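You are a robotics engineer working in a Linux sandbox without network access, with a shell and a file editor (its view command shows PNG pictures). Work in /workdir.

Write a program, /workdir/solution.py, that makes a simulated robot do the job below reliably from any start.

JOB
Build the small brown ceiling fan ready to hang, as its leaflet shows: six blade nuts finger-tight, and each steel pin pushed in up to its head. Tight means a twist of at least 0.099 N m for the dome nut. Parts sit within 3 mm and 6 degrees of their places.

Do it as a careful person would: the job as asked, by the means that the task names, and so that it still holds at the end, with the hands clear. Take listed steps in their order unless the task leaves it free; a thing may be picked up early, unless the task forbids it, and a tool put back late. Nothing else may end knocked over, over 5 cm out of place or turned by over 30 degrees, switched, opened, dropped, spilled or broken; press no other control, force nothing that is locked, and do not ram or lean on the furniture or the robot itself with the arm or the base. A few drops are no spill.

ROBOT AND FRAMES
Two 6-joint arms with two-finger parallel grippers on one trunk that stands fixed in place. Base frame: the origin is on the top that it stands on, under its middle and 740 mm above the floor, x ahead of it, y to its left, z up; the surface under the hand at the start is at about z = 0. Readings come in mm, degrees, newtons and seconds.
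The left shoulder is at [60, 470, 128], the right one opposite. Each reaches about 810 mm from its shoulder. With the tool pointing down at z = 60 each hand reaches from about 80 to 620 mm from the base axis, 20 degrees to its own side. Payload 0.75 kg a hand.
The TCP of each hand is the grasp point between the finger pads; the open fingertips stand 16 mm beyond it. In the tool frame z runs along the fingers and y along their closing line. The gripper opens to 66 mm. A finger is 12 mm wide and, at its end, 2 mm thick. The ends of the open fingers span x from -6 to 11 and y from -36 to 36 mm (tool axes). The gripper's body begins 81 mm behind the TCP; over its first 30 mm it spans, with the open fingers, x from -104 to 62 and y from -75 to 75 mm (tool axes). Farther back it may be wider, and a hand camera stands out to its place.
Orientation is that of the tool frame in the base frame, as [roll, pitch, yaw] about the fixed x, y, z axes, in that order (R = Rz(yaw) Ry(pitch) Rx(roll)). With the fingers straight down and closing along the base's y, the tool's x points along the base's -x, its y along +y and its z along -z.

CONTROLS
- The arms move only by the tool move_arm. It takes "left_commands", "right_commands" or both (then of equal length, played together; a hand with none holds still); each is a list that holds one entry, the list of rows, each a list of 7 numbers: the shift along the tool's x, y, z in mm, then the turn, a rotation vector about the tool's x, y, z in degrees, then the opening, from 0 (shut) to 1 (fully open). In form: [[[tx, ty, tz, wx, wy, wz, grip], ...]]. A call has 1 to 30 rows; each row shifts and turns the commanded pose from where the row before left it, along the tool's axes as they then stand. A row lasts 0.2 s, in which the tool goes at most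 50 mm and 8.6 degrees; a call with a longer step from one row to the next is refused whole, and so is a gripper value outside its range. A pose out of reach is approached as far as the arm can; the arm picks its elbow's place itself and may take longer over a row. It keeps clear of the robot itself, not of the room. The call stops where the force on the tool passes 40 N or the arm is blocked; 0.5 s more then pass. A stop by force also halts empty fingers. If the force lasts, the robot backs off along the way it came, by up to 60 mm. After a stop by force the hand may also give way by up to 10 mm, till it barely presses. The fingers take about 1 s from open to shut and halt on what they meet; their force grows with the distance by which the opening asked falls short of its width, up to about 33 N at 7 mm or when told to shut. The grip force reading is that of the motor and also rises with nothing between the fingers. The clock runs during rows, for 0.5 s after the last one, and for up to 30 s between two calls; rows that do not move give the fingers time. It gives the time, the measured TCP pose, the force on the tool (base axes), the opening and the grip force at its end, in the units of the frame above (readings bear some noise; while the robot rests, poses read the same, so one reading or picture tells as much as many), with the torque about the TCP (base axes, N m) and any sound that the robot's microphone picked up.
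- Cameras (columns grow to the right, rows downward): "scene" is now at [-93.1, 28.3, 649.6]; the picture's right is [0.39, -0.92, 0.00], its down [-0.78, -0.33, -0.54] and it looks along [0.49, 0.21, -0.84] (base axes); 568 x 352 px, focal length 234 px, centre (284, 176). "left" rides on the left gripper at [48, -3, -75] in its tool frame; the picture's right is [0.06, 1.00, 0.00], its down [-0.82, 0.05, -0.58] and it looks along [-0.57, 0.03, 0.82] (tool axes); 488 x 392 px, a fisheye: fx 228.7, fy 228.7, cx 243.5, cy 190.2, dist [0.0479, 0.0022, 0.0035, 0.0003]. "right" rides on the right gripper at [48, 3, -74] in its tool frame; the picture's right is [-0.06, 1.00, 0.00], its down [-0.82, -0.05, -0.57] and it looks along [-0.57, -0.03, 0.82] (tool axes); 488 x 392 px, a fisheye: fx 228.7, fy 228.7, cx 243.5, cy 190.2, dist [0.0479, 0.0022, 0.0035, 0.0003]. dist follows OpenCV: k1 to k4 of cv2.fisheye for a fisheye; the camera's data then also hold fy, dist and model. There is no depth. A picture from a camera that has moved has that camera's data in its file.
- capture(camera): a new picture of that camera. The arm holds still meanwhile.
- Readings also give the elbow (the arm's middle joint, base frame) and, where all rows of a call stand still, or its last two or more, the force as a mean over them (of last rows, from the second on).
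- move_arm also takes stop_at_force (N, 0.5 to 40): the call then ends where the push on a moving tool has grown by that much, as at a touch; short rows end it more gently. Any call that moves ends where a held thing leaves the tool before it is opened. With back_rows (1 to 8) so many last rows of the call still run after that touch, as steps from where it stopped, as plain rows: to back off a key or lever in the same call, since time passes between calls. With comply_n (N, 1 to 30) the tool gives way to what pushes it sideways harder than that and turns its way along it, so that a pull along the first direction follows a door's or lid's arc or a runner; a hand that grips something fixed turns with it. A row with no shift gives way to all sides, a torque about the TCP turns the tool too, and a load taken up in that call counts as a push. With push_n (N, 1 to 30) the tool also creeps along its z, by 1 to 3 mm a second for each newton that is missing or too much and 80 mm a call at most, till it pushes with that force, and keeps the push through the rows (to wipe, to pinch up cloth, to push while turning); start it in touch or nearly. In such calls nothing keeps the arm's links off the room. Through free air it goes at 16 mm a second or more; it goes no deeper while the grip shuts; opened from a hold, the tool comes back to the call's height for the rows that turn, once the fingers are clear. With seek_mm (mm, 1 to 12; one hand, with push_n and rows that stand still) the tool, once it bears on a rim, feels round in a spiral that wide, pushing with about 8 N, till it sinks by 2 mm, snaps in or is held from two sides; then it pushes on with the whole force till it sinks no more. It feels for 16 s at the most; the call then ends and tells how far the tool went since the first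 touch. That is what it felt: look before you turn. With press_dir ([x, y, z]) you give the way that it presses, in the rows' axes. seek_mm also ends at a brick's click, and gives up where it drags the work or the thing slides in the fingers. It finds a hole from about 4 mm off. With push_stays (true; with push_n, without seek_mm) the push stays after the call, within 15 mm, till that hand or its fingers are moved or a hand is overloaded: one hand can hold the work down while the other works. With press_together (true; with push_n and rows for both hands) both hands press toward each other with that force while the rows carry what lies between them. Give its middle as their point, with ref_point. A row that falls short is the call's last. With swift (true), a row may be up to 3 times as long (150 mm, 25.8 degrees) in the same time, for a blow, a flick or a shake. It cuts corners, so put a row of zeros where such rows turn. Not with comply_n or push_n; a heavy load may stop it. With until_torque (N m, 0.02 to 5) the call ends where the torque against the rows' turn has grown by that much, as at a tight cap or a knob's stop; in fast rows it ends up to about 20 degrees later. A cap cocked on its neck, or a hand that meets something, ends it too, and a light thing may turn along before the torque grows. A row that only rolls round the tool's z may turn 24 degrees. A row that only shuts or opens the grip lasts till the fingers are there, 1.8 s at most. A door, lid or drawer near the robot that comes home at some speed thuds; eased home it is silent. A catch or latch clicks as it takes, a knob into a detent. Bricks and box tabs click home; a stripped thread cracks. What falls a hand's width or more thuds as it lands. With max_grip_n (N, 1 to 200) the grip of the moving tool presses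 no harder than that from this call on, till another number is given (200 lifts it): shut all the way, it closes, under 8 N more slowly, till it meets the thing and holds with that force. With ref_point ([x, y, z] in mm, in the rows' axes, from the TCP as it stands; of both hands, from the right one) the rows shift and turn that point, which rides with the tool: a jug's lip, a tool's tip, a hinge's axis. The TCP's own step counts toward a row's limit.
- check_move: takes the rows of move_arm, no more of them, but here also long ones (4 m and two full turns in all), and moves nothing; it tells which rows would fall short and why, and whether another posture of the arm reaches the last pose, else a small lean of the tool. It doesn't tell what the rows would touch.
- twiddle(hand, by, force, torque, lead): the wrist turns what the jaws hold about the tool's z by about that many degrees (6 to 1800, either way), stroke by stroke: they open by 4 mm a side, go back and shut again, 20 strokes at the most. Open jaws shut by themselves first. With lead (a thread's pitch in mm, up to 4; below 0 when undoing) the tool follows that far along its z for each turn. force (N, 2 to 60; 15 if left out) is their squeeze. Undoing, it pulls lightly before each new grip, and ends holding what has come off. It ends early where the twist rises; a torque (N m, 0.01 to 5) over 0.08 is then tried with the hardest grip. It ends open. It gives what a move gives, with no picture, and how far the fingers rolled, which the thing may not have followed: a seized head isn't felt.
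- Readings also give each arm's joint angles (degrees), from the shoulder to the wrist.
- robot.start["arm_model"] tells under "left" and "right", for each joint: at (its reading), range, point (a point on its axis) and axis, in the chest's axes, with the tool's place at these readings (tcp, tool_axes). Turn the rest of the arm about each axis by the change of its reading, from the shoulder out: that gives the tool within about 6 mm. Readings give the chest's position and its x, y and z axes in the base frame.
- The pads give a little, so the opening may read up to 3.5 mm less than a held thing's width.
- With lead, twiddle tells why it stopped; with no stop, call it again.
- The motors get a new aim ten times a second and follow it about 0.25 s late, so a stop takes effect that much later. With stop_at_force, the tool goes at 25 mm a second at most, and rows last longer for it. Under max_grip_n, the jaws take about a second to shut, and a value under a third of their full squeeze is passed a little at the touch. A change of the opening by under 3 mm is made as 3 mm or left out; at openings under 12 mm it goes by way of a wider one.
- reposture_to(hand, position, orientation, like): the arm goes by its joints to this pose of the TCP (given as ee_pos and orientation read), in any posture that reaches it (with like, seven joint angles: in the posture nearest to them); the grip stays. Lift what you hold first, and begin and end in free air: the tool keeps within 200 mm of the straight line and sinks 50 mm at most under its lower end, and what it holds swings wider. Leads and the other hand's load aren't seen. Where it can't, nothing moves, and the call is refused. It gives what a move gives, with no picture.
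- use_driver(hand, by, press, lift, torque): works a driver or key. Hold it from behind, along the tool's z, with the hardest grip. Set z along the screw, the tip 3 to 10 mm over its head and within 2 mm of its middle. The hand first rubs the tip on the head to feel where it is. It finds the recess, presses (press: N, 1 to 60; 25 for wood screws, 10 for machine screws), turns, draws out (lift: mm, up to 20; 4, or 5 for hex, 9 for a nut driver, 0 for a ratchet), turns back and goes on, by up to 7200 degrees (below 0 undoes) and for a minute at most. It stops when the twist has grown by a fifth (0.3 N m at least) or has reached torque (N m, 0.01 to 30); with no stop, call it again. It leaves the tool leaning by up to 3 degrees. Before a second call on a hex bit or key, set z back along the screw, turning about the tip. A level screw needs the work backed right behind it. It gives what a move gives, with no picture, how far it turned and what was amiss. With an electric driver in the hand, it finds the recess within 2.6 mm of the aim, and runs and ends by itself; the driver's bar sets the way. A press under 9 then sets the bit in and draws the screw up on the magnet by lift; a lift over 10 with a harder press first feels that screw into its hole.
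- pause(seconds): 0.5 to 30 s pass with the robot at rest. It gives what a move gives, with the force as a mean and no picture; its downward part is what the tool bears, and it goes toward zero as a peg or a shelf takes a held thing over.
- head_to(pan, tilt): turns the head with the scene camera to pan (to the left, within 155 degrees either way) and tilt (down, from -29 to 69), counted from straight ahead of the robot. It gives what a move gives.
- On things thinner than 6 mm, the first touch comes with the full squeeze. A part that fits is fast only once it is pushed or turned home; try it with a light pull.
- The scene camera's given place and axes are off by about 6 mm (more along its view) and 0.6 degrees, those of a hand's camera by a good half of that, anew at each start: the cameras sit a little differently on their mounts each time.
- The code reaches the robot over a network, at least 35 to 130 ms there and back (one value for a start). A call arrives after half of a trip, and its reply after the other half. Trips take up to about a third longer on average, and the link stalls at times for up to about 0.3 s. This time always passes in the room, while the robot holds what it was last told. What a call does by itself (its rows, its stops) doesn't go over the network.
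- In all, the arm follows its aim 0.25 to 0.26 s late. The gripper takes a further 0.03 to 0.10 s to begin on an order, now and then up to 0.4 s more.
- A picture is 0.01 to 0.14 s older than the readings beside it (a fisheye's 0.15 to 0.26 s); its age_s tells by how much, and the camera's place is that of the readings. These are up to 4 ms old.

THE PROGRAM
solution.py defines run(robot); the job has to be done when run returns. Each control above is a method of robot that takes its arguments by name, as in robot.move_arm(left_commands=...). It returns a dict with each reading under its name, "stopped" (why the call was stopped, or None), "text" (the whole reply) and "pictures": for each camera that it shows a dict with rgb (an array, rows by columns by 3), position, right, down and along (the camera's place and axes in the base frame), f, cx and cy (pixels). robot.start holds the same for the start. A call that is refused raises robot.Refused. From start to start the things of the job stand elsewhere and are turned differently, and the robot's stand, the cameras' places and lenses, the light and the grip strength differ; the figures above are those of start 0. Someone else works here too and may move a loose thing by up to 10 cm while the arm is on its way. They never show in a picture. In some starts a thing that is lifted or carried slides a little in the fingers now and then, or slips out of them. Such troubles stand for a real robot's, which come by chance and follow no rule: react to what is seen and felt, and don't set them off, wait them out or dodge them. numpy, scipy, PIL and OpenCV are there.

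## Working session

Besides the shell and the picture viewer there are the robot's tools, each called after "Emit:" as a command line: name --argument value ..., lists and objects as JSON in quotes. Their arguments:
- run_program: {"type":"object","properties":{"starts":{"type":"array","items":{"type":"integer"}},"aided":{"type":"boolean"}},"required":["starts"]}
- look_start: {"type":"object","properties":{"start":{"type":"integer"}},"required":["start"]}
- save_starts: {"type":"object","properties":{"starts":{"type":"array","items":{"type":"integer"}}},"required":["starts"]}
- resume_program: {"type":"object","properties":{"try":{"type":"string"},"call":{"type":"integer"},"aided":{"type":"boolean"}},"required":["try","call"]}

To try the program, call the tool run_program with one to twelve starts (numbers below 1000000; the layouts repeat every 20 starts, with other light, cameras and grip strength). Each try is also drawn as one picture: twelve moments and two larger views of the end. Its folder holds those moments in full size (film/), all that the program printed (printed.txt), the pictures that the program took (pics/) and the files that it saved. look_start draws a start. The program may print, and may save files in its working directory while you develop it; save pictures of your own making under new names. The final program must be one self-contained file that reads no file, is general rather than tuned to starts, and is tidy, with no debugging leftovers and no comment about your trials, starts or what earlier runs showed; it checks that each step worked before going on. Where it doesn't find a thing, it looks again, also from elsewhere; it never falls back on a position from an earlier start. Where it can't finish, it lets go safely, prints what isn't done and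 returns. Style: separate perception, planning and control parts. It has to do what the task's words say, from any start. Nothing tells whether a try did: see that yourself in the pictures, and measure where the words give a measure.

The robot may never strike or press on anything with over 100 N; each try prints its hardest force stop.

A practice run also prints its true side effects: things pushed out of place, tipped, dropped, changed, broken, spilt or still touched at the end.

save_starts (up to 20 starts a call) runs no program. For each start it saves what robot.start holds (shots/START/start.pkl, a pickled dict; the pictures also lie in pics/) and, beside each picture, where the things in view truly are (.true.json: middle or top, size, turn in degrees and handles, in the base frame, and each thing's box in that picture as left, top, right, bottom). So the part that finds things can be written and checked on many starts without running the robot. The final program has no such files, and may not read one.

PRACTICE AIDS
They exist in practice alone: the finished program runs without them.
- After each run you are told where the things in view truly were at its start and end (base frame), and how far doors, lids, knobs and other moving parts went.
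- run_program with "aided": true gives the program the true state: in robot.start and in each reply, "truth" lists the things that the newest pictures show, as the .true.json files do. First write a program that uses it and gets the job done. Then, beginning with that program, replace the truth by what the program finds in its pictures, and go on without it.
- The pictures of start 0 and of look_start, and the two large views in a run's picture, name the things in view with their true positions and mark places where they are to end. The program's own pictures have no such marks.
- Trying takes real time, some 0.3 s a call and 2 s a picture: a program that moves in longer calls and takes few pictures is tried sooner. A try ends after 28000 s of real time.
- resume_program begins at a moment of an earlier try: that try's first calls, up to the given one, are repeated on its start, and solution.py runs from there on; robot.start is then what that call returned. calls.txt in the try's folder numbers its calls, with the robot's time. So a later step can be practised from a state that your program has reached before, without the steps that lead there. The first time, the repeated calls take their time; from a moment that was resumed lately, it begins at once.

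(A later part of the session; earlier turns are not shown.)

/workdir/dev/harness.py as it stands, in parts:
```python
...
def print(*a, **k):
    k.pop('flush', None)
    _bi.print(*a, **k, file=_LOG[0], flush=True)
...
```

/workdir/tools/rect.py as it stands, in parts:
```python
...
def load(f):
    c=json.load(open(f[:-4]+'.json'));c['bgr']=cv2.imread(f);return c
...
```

```bash
cd /workdir; cat dev/harness.py dev/x_full.py tools/build.sh; cat /tmp/x.py; cat tools/tw.py; python tools/lint.py | head -40
```

```text
# ---------------- development harness (not part of the final program) ----------------
import pickle as _pk, time as _tm, os as _os, traceback as _tb
np.set_printoptions(precision=2, suppress=True, linewidth=200)
_G = globals()
import builtins as _bi
_LOG = [None]
def print(*a, **k):
    k.pop('flush', None)
    _bi.print(*a, **k, file=_LOG[0], flush=True)
JOINTS = [j for joint, nuts in BLADE_JOINTS for j in (joint, *nuts)] + HANGER_JOINTS
class _P(_pk.Pickler):
    def persistent_id(s, o):
        if isinstance(o, Kind): return ('g', [k for k, v in _G.items() if v is o][0])
        if isinstance(o, type) and _G.get(o.__name__) is o and o.__module__ == Kind.__module__: return ('g', o.__name__)
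        if isinstance(o, (Recorder, Replayer)): return ('robot', 0)
        if isinstance(o, Joint): return ('joint', JOINTS.index(o))
    def reducer_override(s, o):
        if not isinstance(o, type) and type(o).__module__ == Kind.__module__ and _G.get(type(o).__name__) is type(o):
            d = dict(o.__dict__)
            return object.__new__, (type(o),), d
        return NotImplemented
def _load(f, robot):
    class U(_pk.Unpickler):
        def persistent_load(s, p):
            if p[0] == 'lump': return [v for k, v in RESTS.items() if k.name == p[1]][0][p[2]][2][0]
            if p[0] == 'joint': return JOINTS[p[1]]
            return robot if p[0] == 'robot' else _G[p[1]]
    return U(open(f, 'rb')).load()
def _strip(r):
    r = dict(r)
    if r.get('pictures'): r['pictures'] = {c: {k: v for k, v in p.items() if k != 'rgb'} for c, p in r['pictures'].items()}
    return r
class Recorder:
    live = True
    def __init__(s, robot, n=0):
        s.r, s.start, s.Refused, s.n, s.log, s.wall = robot, robot.start, robot.Refused, n, {}, {}
        s.log['start'] = robot.start; s.truth = robot.start.get('truth'); s.t = 0
    def __getattr__(s, name):
        def call(**k):
            t = _tm.time()
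            try: r = getattr(s.r, name)(**k)
            except s.Refused as e:
                print('REFUSED', name, e); raise
            s.n += 1; s.log[s.n] = (name, k, _strip(r)); s.wall[name] = s.wall.get(name, 0) + _tm.time() - t
            s.truth = r.get('truth', s.truth); s.t = r.get('t', s.t)
            extra = [l for l in r.get('text', '').split('\n') if not (l.startswith('stops so far') or l.startswith(('t:', 'left_', 'right_', 'chest', 'head pan', 'truth', 'left joints allow', 'right joints allow')))]
            if extra and name != 'capture': print('   #%d %s:' % (s.n, name), ' | '.join(extra)[:600])
            return r
        return call
    def save(s): _pk.dump(s.log, open('log.pkl', 'wb'))
class Replayer:
    live = False
    class Refused(Exception): pass
    def __init__(s, folder, n=0):
        s.f, s.n, s.log = folder, n, _pk.load(open(folder + '/log.pkl', 'rb')); s.start = s.log['start']; s.truth = None; s.t = 0; s.wall = {}
    def reply(s, n):
        r = dict(s.log[n][2])
        if r.get('pictures'):
            import glob
            caps = [k for k in s.log if k != 'start' and s.log[k][2].get('pictures')]
            files = [f for f in sorted(glob.glob(s.f + '/pics/*.png'), key=lambda f: int(f.split('/')[-1].split('_')[0])) if '/000_' not in f]
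            f = files[len(files) - len(caps) + caps.index(n)]
            r['pictures'] = {c: {**p, 'rgb': cv2.imread(f)[..., ::-1].copy()} for c, p in r['pictures'].items()}
        return r
    def __getattr__(s, name):
        def call(**k):
            if s.n + 1 not in s.log or s.log[s.n + 1][0] != name: raise EOFError('replay diverges at %d: %s' % (s.n + 1, name))
            s.n += 1; r = s.reply(s.n); s.truth = r.get('truth', s.truth); s.t = r.get('t', s.t)
            return r
        return call
    def save(s): pass
def checkpoint(job, name):
    R = job.robot
    print('== %s  call %d  t %.0f  cpu %.0f  wall' % (name, R.n, R.t, _tm.process_time()), {k: round(v) for k, v in R.wall.items()}, flush=True)
    if R.live: _P(open('ck_%03d.pkl' % R.n, 'wb')).dump(job); R.save()
    _sheets(R)
_fit0, _SHOTS, _ROBOT, TRACE = fit, [], [None], [True]
def fit(mesh, guesses, views, blockers=None, keep=2):
    import sys
    r = _fit0(mesh, guesses, views, blockers, keep)
    who = sys._getframe(1).f_code.co_name
    if who == 'fit_near_or_far': who = sys._getframe(2).f_code.co_name + ('+far' if keep == 3 else '')
    if TRACE[0] and len(views) == 1 and hasattr(views[0], 'shot') and who not in ('detect', 'sight_landmark'):
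        v, n = views[0], _ROBOT[0].n if _ROBOT[0] else 0
        g = guesses[0][0]; tool = v.T @ inv(_MOUNT[0]); p = tool @ shift(0, 0, 12)
        d = difference(p, r.T @ inv(g) @ p)
        text = '%s s%.2f n%d c%.2f' % (who, r.support, r.count, r.contrast)
        print('   #%d %s  moved(tool axes) %s' % (n, text, d))
        if not _SHOTS or _SHOTS[-1][0] is not v.rgb: _SHOTS.append([v.rgb, n, [], []])
        o = Outline(v, mesh, r.T, np.zeros((0, 3, 3)) if blockers is None else blockers, 1500)
        _SHOTS[-1][2].append(v.project(apply(r.T, o.local))); _SHOTS[-1][3].append(text)
    return r
_MOUNT = [pose((48, -3, -75), Rotation.from_matrix(np.array([[0.06, 1, 0], [-0.82, 0.05, -0.58], [-0.57, 0.03, 0.82]]).T).as_matrix())]
def _sheets(R, out='.'):
    while _SHOTS:
        part = _SHOTS[:12]; del _SHOTS[:12]; M = np.zeros((520 * -(-len(part) // 4), 2000, 3), np.uint8)
        for k, (rgb, n, pts, texts) in enumerate(part):
            s = 1.9; A = np.array([[-s, 0, 250 + s * 243], [0, -s, 260 + s * 125]])
            im = cv2.warpAffine(rgb[..., ::-1].copy(), A, (500, 520), flags=cv2.INTER_CUBIC)
            for j, (P, t) in enumerate(zip(pts, texts)):
                col = [(0, 255, 0), (255, 255, 0), (255, 0, 255), (0, 0, 255)][j % 4]
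                for p in P @ A[:, :2].T + A[:, 2]: cv2.circle(im, tuple(p.round().astype(int)), 0, col, -1)
                cv2.putText(im, '#%d %s' % (n, t), (3, 14 + 15 * j), 0, .45, col)
            M[k // 4 * 520:k // 4 * 520 + 520, k % 4 * 500:k % 4 * 500 + 500] = im
        cv2.imwrite('%s/dbg_%03d.jpg' % (out, part[0][1]), M, [1, 92])
def truth(job, name=None, low=-99):
    T = job.robot.truth or []
    for t in T:
        if (name is None or name in t['name']) and (t['centre'][2] > low): print('     truth', t['name'], t['centre'], 'yaw', t['yaw'], 'tilt', t['tilt'])
def state(arm, text=''):
    r = arm.reply; s = arm.side
    print('   @%d %s tool %s width %.1f gripF %.1f F %s Tq %s bias %s' % (_ROBOT[0].n, text, arm.tool[:3, 3], arm.width, r[s + '_grip_force'], r[s + '_wrist_force'], r[s + '_torque'], arm.bias))
_settle0 = Arm.settle
def _settle(self, *a, **k):
    n = _ROBOT[0].n if _ROBOT[0] else 0; r = _settle0(self, *a, **k)
    if _ROBOT[0]: print('   settle %d calls -> %.2f' % (_ROBOT[0].n - n, r))
    return r
Arm.settle = _settle
_follow0, _FOL = Arm.follow, []
def _follow(self, path, rest=1, touching=False, **k):
    q0 = self.q.copy(); r = _follow0(self, path, rest, touching, **k)
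    if self.robot.live:
        h = self.hold; _FOL.append((self.side, _ROBOT[0].n, q0, np.array(path)[-1], self.q.copy(), self.aim.copy(), self.bias.copy(), touching, self.sure, h and h.thing.kind.name))
    return r
Arm.follow = _follow
RESUME, LIMIT = None, 900
_rock0 = Assembly.see_rocking
def _rock(self, view, bore, *a):
    r = _rock0(self, view, bore, *a); print('   rocking', difference(bore, r)); truth(self, 'shackle' if bore[2, 3] > 200 else 'rod', 60); return r
Assembly.see_rocking = _rock
def _upgrade(job):
    for t in job.room.things: t.confirmed = getattr(t, 'confirmed', False)
    for arm in (job.left, job.right):
        if not hasattr(arm, 'bias'): arm.carry(arm.hold); arm.sure = False
class Overtime(BaseException): pass
def _watchdog(seconds):
    import threading, ctypes, signal
    main = threading.get_ident()
    def bark():
        _tm.sleep(seconds); ctypes.pythonapi.PyThreadState_SetAsyncExc(ctypes.c_ulong(main), ctypes.py_object(Overtime)); _tm.sleep(90); _os._exit(3)
    threading.Thread(target=bark, daemon=True).start()
def run(robot):
    _watchdog(LIMIT)
    R = _ROBOT[0] = Recorder(robot, RESUME[1] if RESUME else 0); _LOG[0] = open('log.txt', 'w')
    try:
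        job = None
        if RESUME: job = _load('/workdir/runs/%s/ck_%03d.pkl' % RESUME, R); job.__class__ = Assembly; _upgrade(job)
        experiment(R, job)
    except (Exception, Overtime): print(_tb.format_exc()); _bi.print(_tb.format_exc()[-300:])
    finally: _sheets(R); R.save(); _pk.dump(_FOL, open('follow.pkl', 'wb')); print('maxrss', __import__('resource').getrusage(0).ru_maxrss // 1024, 'calls', R.n, 't', R.t, 'cpu', round(_tm.process_time()), {k: round(v) for k, v in R.wall.items()})
_detect0 = detect
def detect(kind, *a, **k):
    r = _detect0(kind, *a, **k)
    if _LOG[0]: print('detect', kind.name, ' '.join('(%d,%d)m%.2f' % (*apply(f.T, kind.middle)[:2], f.merit) for f in r))
    return r

def _name(a):
    if isinstance(a, Joint): return '%s#%d' % (a.kind.name, JOINTS.index(a))
    if isinstance(a, Thing): return '%s(%d,%d,%d)' % (a.kind.name, *a.middle)
    if isinstance(a, Kind): return a.name
    if isinstance(a, Arm): return a.side
    if isinstance(a, Stance): return 'lean%d/h%d' % (angle_between(a.tool[:3, 2], -EZ), heading(-a.tool[:3, 0]))
    if isinstance(a, (bool, np.bool_)): return str(a)
    if isinstance(a, (int, float)): return '%.2f' % a
    if isinstance(a, np.ndarray) and a.ndim == 1: return str(a)
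    if isinstance(a, tuple): return ' '.join(map(_name, a))
    return ''
def _trace(cls, name, after=None):
    f0 = getattr(cls, name)
    def f(self, *a, **k):
        if not _LOG[0]: return f0(self, *a, **k)
        print('> %s %s  @%d' % (name, _name(a), _ROBOT[0].n))
        r = f0(self, *a, **k)
        if _name(r): print('< %s %s' % (name, _name(r)))
        if after: after(self, *a)
        return r
    setattr(cls, name, f)
def _after_mount(job, joint):
    truth(job, joint.kind.name.split()[-1], 60); checkpoint(job, 'done ' + _name(joint))
def _after_take(job, arm, thing, stance):
    state(arm, 'held'); print('     hold', difference(PADS, arm.hold.T @ stance.grasp.T @ PADS)); truth(job, thing.kind.name.split()[-1], thing.middle[2] - 15)
for _n in 'put align insert insert_pin feed_pin line_up_holes set_right pinch press_home set_nut reseat inspect measure park search start_nut sight_nut run_down tighten turn_in confirm check_pins true_heading check_blade withdraw find_holes call_right_arm'.split(): _trace(Assembly, _n)
_trace(Assembly, 'advance', lambda job, arm, *a: state(arm))
_trace(Assembly, 'take', _after_take); _trace(Assembly, 'mount', _after_mount); _trace(Assembly, 'screw_on', _after_mount)

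LIMIT = 3300
DROPS = {}
def _inject(job, drops):
    take0 = Assembly.take
    def take(self, arm, thing, stance):
        take0(self, arm, thing, stance)
        if not thing.fitted and thing.kind in drops and stance.grasp.mounts:
            drops.remove(thing.kind)
            tilt = {NUT: 35, SHACKLE: 35, CUP: 35, REEL: 0, PIN: 0, ROD: 0}.get(thing.kind, 0)
            for t in (tilt, -tilt, 0):
                goal = moved(arm.tool @ turn(y=t), (-22 * (thing.kind is ROD), 0, 12 * (t != 0)))
                q = arm.planner.posture(goal)
                if q is not None and arm.planner.gap(q, self.room.obstacles([thing]), arm.width, arm.hold.skin) > 0: break
            arm.line(goal, touching=True); arm.open_to(arm.width + 14); self.robot.pause(seconds=1.5)
            print('DROPPED', thing.kind.name); raise Trouble('dropped on purpose')
    Assembly.take = take
def experiment(R, job):
    n = int(_os.getcwd().split('start')[-1])
    job = Assembly(R)
    if n not in DROPS:
        survey0 = Assembly.choose_berth
        Assembly.choose_berth = lambda s: (survey0(s), checkpoint(s, 'surveyed'))
        job.build()
    else:
        job.survey(); job.choose_berth(); checkpoint(job, 'surveyed')
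        drops = list(DROPS[n]); _inject(job, drops)
        if NUT in drops:
            for joint, nuts in BLADE_JOINTS[:2]: job.fix_blade(joint, nuts)
        else:
            job.open_joints = []
            for joint in HANGER_JOINTS: job.persist(job.mount, joint, tries=5)
            job.persist(job.check_pins, HANGER_JOINTS[-3], HANGER_JOINTS[-1], tries=3)
    job.finish(); print('FINISHED'); truth(job, None, 60)
#!/bin/bash
# build.sh [extra files]: concatenates src/*.py (+extras) into solution.py ; also dev/sol.py without extras
cd /workdir; cat src/*.py > dev/sol.py; cat src/*.py "$@" > solution.py

LIMIT = 3900
import pickle,sys,re
for run in sys.argv[1:]:
    L=pickle.load(open(f'/workdir/runs/{run}/log.pkl','rb')); last={}; m0=0
    marks={}
    for l in open(f'/workdir/runs/{run}/log.txt'):
        m=re.match(r'> (\w+) .*@(\d+)',l)
        if m and m[1] in ('mount','pinch','insert_pin','insert','reseat','put'): marks.setdefault(int(m[2]),[]).append((l.split()[2] if m[1]=='mount' else m[1]))
    out=[]; on=False
    for n in sorted(k for k in L if k!='start'):
        T=L[n][2].get('truth',[]) or []
        d={}
        for t in T:
            x,y,z=t['centre']
            if abs(x-335)<8 and abs(y-150)<8:
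                if 'motor' in t['name']: d['M']=(t['yaw']+180)%180-90
                if 'rod' in t['name'] and z<210: d['R']=(t['yaw']+180)%180-90; on=True
                if 'shackle' in t['name'] and z<310: d['S']=(t['yaw']+180)%180-90
        ch={k:v for k,v in d.items() if last.get(k)!=v}
        last.update(d)
        if ch and on: out.append(','.join('%s%+d'%kv for kv in ch.items()))
        if n in marks and on: out.append('['+' '.join(marks[n])+']')
    print(run,'M%+d'%last.get('M',99),' '.join(out))
unused param ys in box
unused param zs in box
unused local a in drum
unused param ys in brick
unused param zs in brick
unused param width in finger_corners
unused param side in finger_corners
unused local xx in edges
unused local xy in edges
unused local yy in edges
unused local slopes in edges
unused local kernel in edges_within
unused param mesh in outlines
unused param T in outlines
unused param blockers in outlines
unused param most in outlines
unused param kind in headings
unused local x in find_backdrop
unused param kind in loose
unused param things in others
unused param height in rescue_grasps
unused param depth in rescue_grasps
unused param width in rescue_grasps
unused param leans in rescue_grasps
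unused param slack in rescue_grasps
unused param near in best_stance
unused param kind in admit
unused param confirmed in admit
unused param way in room
unused param droops in shadow
unused local obstacles in move_to
unused local obstacles in reseat
unused globals: ['EX', 'blade_joint', 'nut_joint', 'run', 'swing']
unused methods: ['on_level']
unused attrs: []
unknown attrs: ['AXES', 'FRICTION', 'FRICTION_PER_NM', 'REACH', 'SAG', 'SAG_PER_NM', 'SCATTER', 'SIGMAS', 'WRIST_STIFFNESS']
long lines: [1516, 1800, 1932, 1960, 2542]
```

```bash
cd /workdir; export OPENBLAS_NUM_THREADS=1; cat > /tmp/cw.py <<'E'
import pickle,sys,re,glob
for f in sorted(glob.glob('/workdir/runs/03[0-3]_start*')):
    try: L=pickle.load(open(f+'/log.pkl','rb'))
    except Exception as e: continue
    lines=open(f+'/log.txt').read().split('\n')
    a=None
    for i,l in enumerate(lines):
        m=re.match(r'> take left cup.*@(\d+)',l)
        if m: a=int(m[1])
        m=re.match(r'> (set_right|withdraw|put) .*@(\d+)',l)
        if m and a:
            b=int(m[2]); w=[L[n][2]['left_gripper_width'] for n in range(a,b) if n in L]
            w=[x for x in w if x<10]
            ded=[x for k,x in enumerate(w) if k==0 or abs(x-w[k-1])>0.15]
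            print(f[-11:],m[1],ded); a=None
E
python /tmp/cw.py; cat src/a_geometry.py | sed -n 1,120p
```

```text
import contextlib
import itertools
from functools import lru_cache

import cv2
import numpy as np
from scipy.spatial import ConvexHull
from scipy.spatial.distance import cdist
from scipy.spatial.transform import Rotation

# ======================================================================================
# Geometry: poses are 4 x 4 matrices, lengths are in mm and angles in degrees
# ======================================================================================

EX, EY, EZ = np.eye(3)


def unit(v):
    v = np.asarray(v, float)
    return v / np.maximum(np.linalg.norm(v, axis=-1, keepdims=True), 1e-12)


def rot(vector):
    return Rotation.from_rotvec(np.array(vector, float), degrees=True).as_matrix()


def rotvec(R):
    return Rotation.from_matrix(R).as_rotvec(degrees=True)


def pose(p=(0, 0, 0), R=None):
    T = np.eye(4)
    T[:3, 3] = p
    if R is not None:
        T[:3, :3] = R
    return T


def shift(x=0.0, y=0.0, z=0.0):
    return pose((x, y, z))


def turn(x=0.0, y=0.0, z=0.0):
    return pose(R=rot((x, y, z)))


def inv(T):
    return np.linalg.inv(T)


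def apply(T, points):
    return np.asarray(points, float) @ T[:3, :3].T + T[:3, 3]


def moved(T, vector):
    """T shifted along the outer frame's axes."""
    return pose(vector) @ T


def nudged(T, step):
    """T shifted and turned along its own axes by a six-vector."""
    return T @ pose(step[:3], rot(step[3:]))


def difference(A, B):
    """The six-vector that nudges A to B."""
    D = inv(A) @ B
    return np.r_[D[:3, 3], rotvec(D[:3, :3])]


def distance(A, B):
    return float(np.linalg.norm(A[:3, 3] - B[:3, 3]))


def angle_between(a, b):
    return float(np.degrees(np.arccos(np.clip(unit(a) @ unit(b), -1, 1))))


def heading(v):
    return float(np.degrees(np.arctan2(v[1], v[0])))


def wrap(angle, period=360.0):
    return (angle + period / 2) % period - period / 2


def swing(a, b):
    """The smallest rotation that takes direction a to direction b."""
    return rot(unit(np.cross(a, b)) * angle_between(a, b))


def blend(A, B, s):
    R = A[:3, :3] @ rot(s * rotvec(A[:3, :3].T @ B[:3, :3]))
    return pose((1 - s) * A[:3, 3] + s * B[:3, 3], R)


def carried(T):
    """The matrix that rewrites a six-vector from the axes of T into the outer ones."""
    R = T[:3, :3]
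    return np.block([[R, np.radians(np.cross(T[:3, 3], R.T).T)], [0 * R, R]])


def spread(sigmas, frame=None, thing=None):
    """Covariance of the pose of a thing that may shift and turn along the axes of a frame."""
    A = np.eye(6) if frame is None else carried(inv(thing) @ frame)
    return A @ np.diag(np.square(sigmas)) @ A.T


def tilt_of(T):
    return angle_between(T[:3, 2], EZ)


def ramp(x, low, high):
    return np.clip((x - low) / (high - low), 0, 1)


def pointing(yaw=0.0, lean=0.0):
    """Tool attitude: fingers down, then leaning forward along the heading yaw."""
    return rot(yaw * EZ) @ rot(-lean * EY) @ np.diag([-1.0, 1.0, -1.0])
Traceback (most recent call last):
  File "/tmp/cw.py", line 12, in <module>
    b=int(m[2]); w=[L[n][2]['left_gripper_width'] for n in range(a,b) if n in L]
                    ~~~~~~~^^^^^^^^^^^^^^^^^^^^^^
KeyError: 'left_gripper_width'
```

```bash
cd /workdir; awk 'length>120 {print FILENAME": "FNR": "$0}' src/*.py; grep -n "on_level\|\bEX\b\|\bswing\b" src/*.py
```

```text
src/g_grasps.py: 211:         score = np.minimum(gaps, 60) - np.linalg.norm(points[:, :2] - near[:2], axis=1) / 25 - abs(yaw) / (40 if lying else 10)
src/i_survey.py: 11: OVER_THE_TABLE = ((100, 40, 220, -160, 15), (90, -70, 230, -120, 15), (0, -260, 310, -80, 30), (-130, -130, 280, -80, 15),
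src/i_survey.py: 143:         found = view and fit(MOTOR.mesh, [on_table(motor.T, 5, 2, 1.5)], [view], blockers_of(self.room.others(motor)), 3)
src/i_survey.py: 171:                 for guess in detect(kind, views[-3:], room.things + phantoms, 2, area, room.fixtures + room.boards, True):
src/k_job.py: 215:             things.sort(key=lambda t: covered.gap_to(t) if kind is NUT else np.linalg.norm(t.middle - arm.chain.shoulder))
src/a_geometry.py:15:EX, EY, EZ = np.eye(3)
src/a_geometry.py:87:def swing(a, b):
src/c_vision.py:73:    def on_level(self, uv, z=0.0):
src/k_job.py:329:        by that angle, less the twist that the tilted pads give, with a swing to either side that leaves the pinned
src/k_job.py:345:        for swing in (SWING, -SWING, 0) if is_home(width) else ():
src/k_job.py:346:            arm.line(turned(held, turning + swing, bore[:3, 3]), 3, touching=True)
```

```bash
cd /workdir; export OPENBLAS_NUM_THREADS=1; sed -i "s/w=\[L\[n\]\[2\]\['left_gripper_width'\] for n in range(a,b) if n in L\]/w=[L[n][2].get('left_gripper_width',99) for n in range(a,b) if n in L]/" /tmp/cw.py; python /tmp/cw.py; sed -n 55,90p src/c_vision.py; cat src/e_scene.py
```

```text
030_start36 withdraw [3.7, 3.2]
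030_start37 withdraw []
030_start37 withdraw [3.0, 2.7]
030_start37 withdraw [3.0, 2.7, 2.4]
031_start38 withdraw [3.4, 3.1]
032_start46 set_right [3.5, 3.1]
032_start48 set_right [3.3, 3.0]
032_start49 set_right [3.5, 3.2]
032_start50 set_right [3.2, 3.0]
032_start51 set_right [3.1]
033_start52 set_right [3.6, 3.0]
033_start53 set_right [4.3, 3.5, 3.2]
033_start54 set_right [3.5, 3.0]
033_start55 set_right [3.8, 3.2]
033_start56 set_right [3.2, 2.9]
033_start57 withdraw [3.4, 1.9, 1.7, 2.0, 1.8]
033_start58 set_right [3.4, 3.0]
033_start59 set_right [3.7, 3.3, 3.1]

    def project(self, points):
        q = (points - self.eye) @ self.T[:3, :3]
        if self.dist is None:
            return self.centre + self.focal * q[..., :2] / np.maximum(q[..., 2:], 1e-3)
        r = np.maximum(np.hypot(q[..., :1], q[..., 1:2]), 1e-9)
        angle = np.arctan2(r, q[..., 2:])
        return self.centre + self.focal * q[..., :2] * angle * self.bend(np.minimum(angle, 1.5)) / r

    def rays(self, uv):
        q = (np.asarray(uv, float) - self.centre) / self.focal
        if self.dist is None:
            return unit(np.concatenate([q, 1 + 0 * q[..., :1]], -1)) @ self.T[:3, :3].T
        r = angle = np.linalg.norm(q, axis=-1, keepdims=True)
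        for _ in range(8):
            angle = r / self.bend(angle)
        return np.concatenate([unit(q) * np.sin(angle), np.cos(angle)], -1) @ self.T[:3, :3].T

    def on_level(self, uv, z=0.0):
        d = self.rays(uv)
        return self.eye + d * (z - self.eye[2]) / np.minimum(d[..., 2:], -1e-3)

    def pixels(self, uv):
        """Flat indices of the nearest pixels; those outside go to the masked border."""
        u = np.clip(np.rint(uv), 0, self.size - 1).astype(np.int32)
        return u[..., 1] * self.size[0] + u[..., 0]

    def shows(self, points):
        return self.free.ravel()[self.pixels(self.project(points))] > 0

    def mask_fingers(self, tool, width):
        s = np.linspace(0, 1, 5)[:, None, None, None]
        for side in (-1, 1):
            corners = apply(tool, finger_corners(width, side))
            for a, b in zip(corners, corners[1:]):
                rings = np.stack([a, b])


# ======================================================================================
# Perception: finding the parts on the table
# ======================================================================================

TABLE_AREA = (90.0, 620.0, -420.0, 540.0)
LEAST_MERIT = {PIN: 1.25, NUT: 1.15, SHACKLE: 0.7}


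class Thing:
    """A part and where it is. It is loose until it is fitted to the fan, and firm once it has no play there.

    It is confirmed while its place is fresh from several close views.
    """

    def __init__(self, kind, T, confirmed=False):
        self.kind, self.T, self.confirmed, self.fitted, self.firm = kind, T, confirmed, False, False
        self.play = np.zeros((6, 6))

    @property
    def middle(self):
        return apply(self.T, self.kind.middle)


def on_table(T, place, yaw, height=0.6, tilt=0.4):
    """A guess for a resting part, with the doubt about its place and its heading."""
    return T, spread([place, place, height, tilt, tilt, yaw], pose(T[:3, 3]), T)


def level(T):
    """The nearest pose that stands upright on the table."""
    return shift(T[0, 3], T[1, 3]) @ turn(z=heading(T[:3, 0]))


def blockers_of(things):
    return np.vstack([np.zeros((0, 3, 3))] + [apply(t.T, t.kind.mesh.triangles) for t in things])


def lumps_of(things):
    return [(lump, t.T) for t in things for lump in t.kind.lumps]


def around(point, reach):
    return (max(point[0] - reach, TABLE_AREA[0]), min(point[0] + reach, TABLE_AREA[1]),
            max(point[1] - reach, TABLE_AREA[2]), min(point[1] + reach, TABLE_AREA[3]))


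class TableMap:
    """Several views laid flat on levels over the table, without the lumps that are known already."""

    def __init__(self, views, lumps, area, step, border):
        self.views, self.step, self.border = views, step, int(border / step) + 2
        self.xs, self.ys = (np.arange(low - self.border * step, high + self.border * step, step)
                            for low, high in (area[:2], area[2:]))
        self.layers, self.masks = {}, [view.free.copy() for view in views]
        for view, mask in zip(views, self.masks):
            for lump, T in lumps:
                points = apply(T, lump.skin)
                ahead = points[unit(points - view.eye) @ view.T[:3, 2] > 0.2]
                if len(ahead) > 2:
                    blank(mask, view.project(ahead), 3)

    def layer(self, paint, z):
        """How much each place on that level looks like the paint, and how well it is seen."""
        if (paint, z) not in self.layers:
            points = np.dstack(np.broadcast_arrays(self.xs[:, None], self.ys, z))
            total = seen = 0
            for view, mask in zip(self.views, self.masks):
                k = view.pixels(view.project(points))
                weight = mask.ravel()[k] * 400.0 / np.linalg.norm(points - view.eye, axis=2)
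                total, seen = total + weight * view.paint(paint).ravel()[k], seen + weight
            self.layers[paint, z] = np.float32([total, seen]) / np.float32(seen + 0.1)
        return self.layers[paint, z]

    def mean(self, paint, points):
        total, b = 0, self.border
        for x, y, z in points:
            i, j = round(x / self.step), round(y / self.step)
            layer = self.layer(paint, 2 * self.step * round(z / self.step / 2))
            total = total + layer[:, b + i:len(self.xs) - b + i, b + j:len(self.ys) - b + j]
        return total[0] / np.maximum(total[1], 0.6 * len(points))

    def peaks(self, kind, rest, period, count):
        """The poses at which a part's paint fills its inside and stops at its border."""
        skin = apply(rest, kind.skin)
        directions = drum((1, 0), sides=12)
        halo = skin[(skin @ directions.T).argmax(0)] + max(6.0, 2 * self.step) * directions
        halo[:, 2] = apply(rest, kind.core)[:, 2].mean()
        oblong = np.ptp(skin[:, :2], axis=0).max() > 1.7 * np.ptp(skin[:, :2], axis=0).min()
        yaws = np.arange(0, period, 6 if kind.radius > 60 else 15) if oblong else [0]
        scores = []
        for yaw in yaws:
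            sides = np.array([self.mean(kind.paint, side) for side in apply(turn(z=yaw), halo).reshape(4, 3, 3)])
            inside = self.mean(kind.paint, apply(turn(z=yaw) @ rest, kind.core))
            scores.append(inside - 0.5 * sides.mean(0) - 0.5 * sides.max(0))
        scores = np.array(scores)
        best = blurred(scores.max(0), 0.7)
        size = 2 * int(0.4 * np.ptp(skin[:, :2], axis=0).min() / self.step) + 3
        tops = np.argwhere((best >= cv2.dilate(best, np.ones((size, size)))) & (best > 0.05))
        tops = sorted(tops, key=lambda ij: -best[tuple(ij)])[:count]
        return [(best[i, j], shift(self.xs[i + self.border], self.ys[j + self.border])
                 @ turn(z=yaws[scores[:, i, j].argmax()]) @ rest, oblong) for i, j in tops]


def best_views(views, kind, T, blockers, count):
    """The views that show most of a part, from near enough to tell it from other things."""
    views = [view for view in views if distance(view.T, T) < (330 + 6.5 * kind.radius) * kind.clarity]
    sizes = [len(o) * o.spacing for o in (Outline(view, kind.mesh, T, blockers, 80) for view in views)]
    return [views[k] for k in np.argsort(sizes)[::-1][:count] if sizes[k] > 12]


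def turned(T, yaw, about=None):
    """T turned about an upright line through a point, or through its origin."""
    about = T[:3, 3] if about is None else about
    return pose(about) @ turn(z=yaw) @ pose(-about) @ T


def headings(kind, T, period, oblong, place):
    """Guesses that cover the headings which a part found at about T may have."""
    if not period:
        return [on_table(T, place, 0.1)]
    yaws = np.arange(0, period, 180 if oblong else 15)
    return [on_table(turned(T, yaw, apply(T, kind.middle)), place, 6) for yaw in yaws]


def overlaps(kind, T, things):
    core = apply(T, kind.core)
    return any(((apply(inv(t.T), core) @ lump.planes[:, :3].T + lump.planes[:, 3]).max(1) < 1).mean() > 0.3
               for t in things for lump in t.kind.lumps)


def rated(result, kind, fill):
    """Give a fit its merit. A part that shows poorly has to show at some length."""
    result.merit = result.support + (result.contrast + fill) / 2 - (1 - kind.clarity) * ramp(result.count, 400, 100)
    return result


def detect(kind, views, known, count, area=TABLE_AREA, fixtures=(), fallen=False):
    """Up to count parts of a kind that rest within an area; each comes with its fit and its holder.

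    A part that has fallen may lie on its side, or askew on another thing.
    """
    step = 4.0 if kind.radius > 40 else 2.0
    table = TableMap(views, lumps_of(known) + list(fixtures), area, step, np.abs(kind.skin).max() + 25)
    blockers, found, candidates = blockers_of(known), [], int((2 * count + 3) / kind.clarity ** 2) + 10 * fallen
    for rest, period, holder in RESTS[kind] + FALLS.get(kind, []) * fallen:
        for fill, T, oblong in table.peaks(kind, rest, period, candidates):
            chosen = best_views(views, kind, T, blockers, 3)
            if chosen:
                result = fit(kind.mesh, headings(kind, T, period, oblong, step + 1.5), chosen, blockers)
                base = level(result.T @ inv(rest))
                result.T, result.holder = base @ rest, [(lump, base) for lump in holder]
                found.append((rated(result, kind, fill), fill, chosen))
    for result, fill, chosen in sorted(found, key=lambda f: -f[0].merit)[:3 * fallen]:
        askew = fit(kind.mesh, [on_table(moved(result.T, 2 * EZ), 4, 6, 4, 8)], chosen, blockers, keep=3)
        if askew.score > result.score + 0.1 and apply(askew.T, kind.skin)[:, 2].min() > -2:
            askew.holder = []
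            found.append((rated(askew, kind, fill - 0.1), fill, chosen))
    taken, results, least = list(known), [], LEAST_MERIT.get(kind, 0.95) * (0.85 if fallen else 1)
    for result, _, _ in sorted(found, key=lambda f: -f[0].merit):
        if len(results) < count and result.merit > least and not overlaps(kind, result.T, taken):
            taken.append(Thing(kind, result.T))
            results.append(result)
    return results


def drilled(T, holes, views, yaws):
    """T turned by that one of the yaws which lays its y along some cross holes: pairs of height and barrel radius."""
    disc = np.vstack([drum((1.2, 0), sides=4), drum((2.6, 0), sides=8)])

    def plainness(yaw):
        total = 0.0
        for (height, barrel), side, view in itertools.product(holes, (-1, 1), views):
            X = T @ turn(z=yaw)
            mouth = apply(X, np.c_[disc[:, 0], side * np.sqrt(barrel ** 2 - disc[:, 0] ** 2), height + disc[:, 1]])
            sight = view.eye - mouth.mean(0)
            if angle_between(sight, side * X[:3, 1]) < 68 and view.shows(mouth).all():
                colours = lookup(view.colour(), view.project(mouth + np.outer((0, -7, 7), X[:3, 2])[:, None]))
                contrast = np.linalg.norm((colours[1:] - colours[0]) * (3, 1.5, 1), axis=2).min(0)
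                total += np.minimum(contrast, 0.8).mean() / np.linalg.norm(sight)
        return total
    return T @ turn(z=max(yaws, key=plainness))


def find_backdrop(view):
    """Lumps for the leaflet and the other pale boards that stand behind the parts, leaning back."""
    xs, lumps = np.arange(330, 900, 4), []
    for y in np.arange(TABLE_AREA[2], 440, 30):
        points = brick(xs, y + np.arange(0, 31, 10), [0]).reshape(len(xs), -1, 3)
        pale = lookup(np.maximum(view.paint(STEEL), view.paint(CREAM)), view.project(points))
        onward = cv2.blur(pale, (1, 25), anchor=(0, 0))
        hits = ((pale > 0.6) & (onward > 0.7)).any(1)
        if hits.any():
            x = xs[hits.argmax()] - 3
            corners = [(x + dx, y + dy, z) for dx, z in ((0, 0), (200, 0), (115, 310), (200, 310)) for dy in (0, 30)]
            lumps.append((Lump(np.array(corners, float), 100), np.eye(4)))
    return lumps
```

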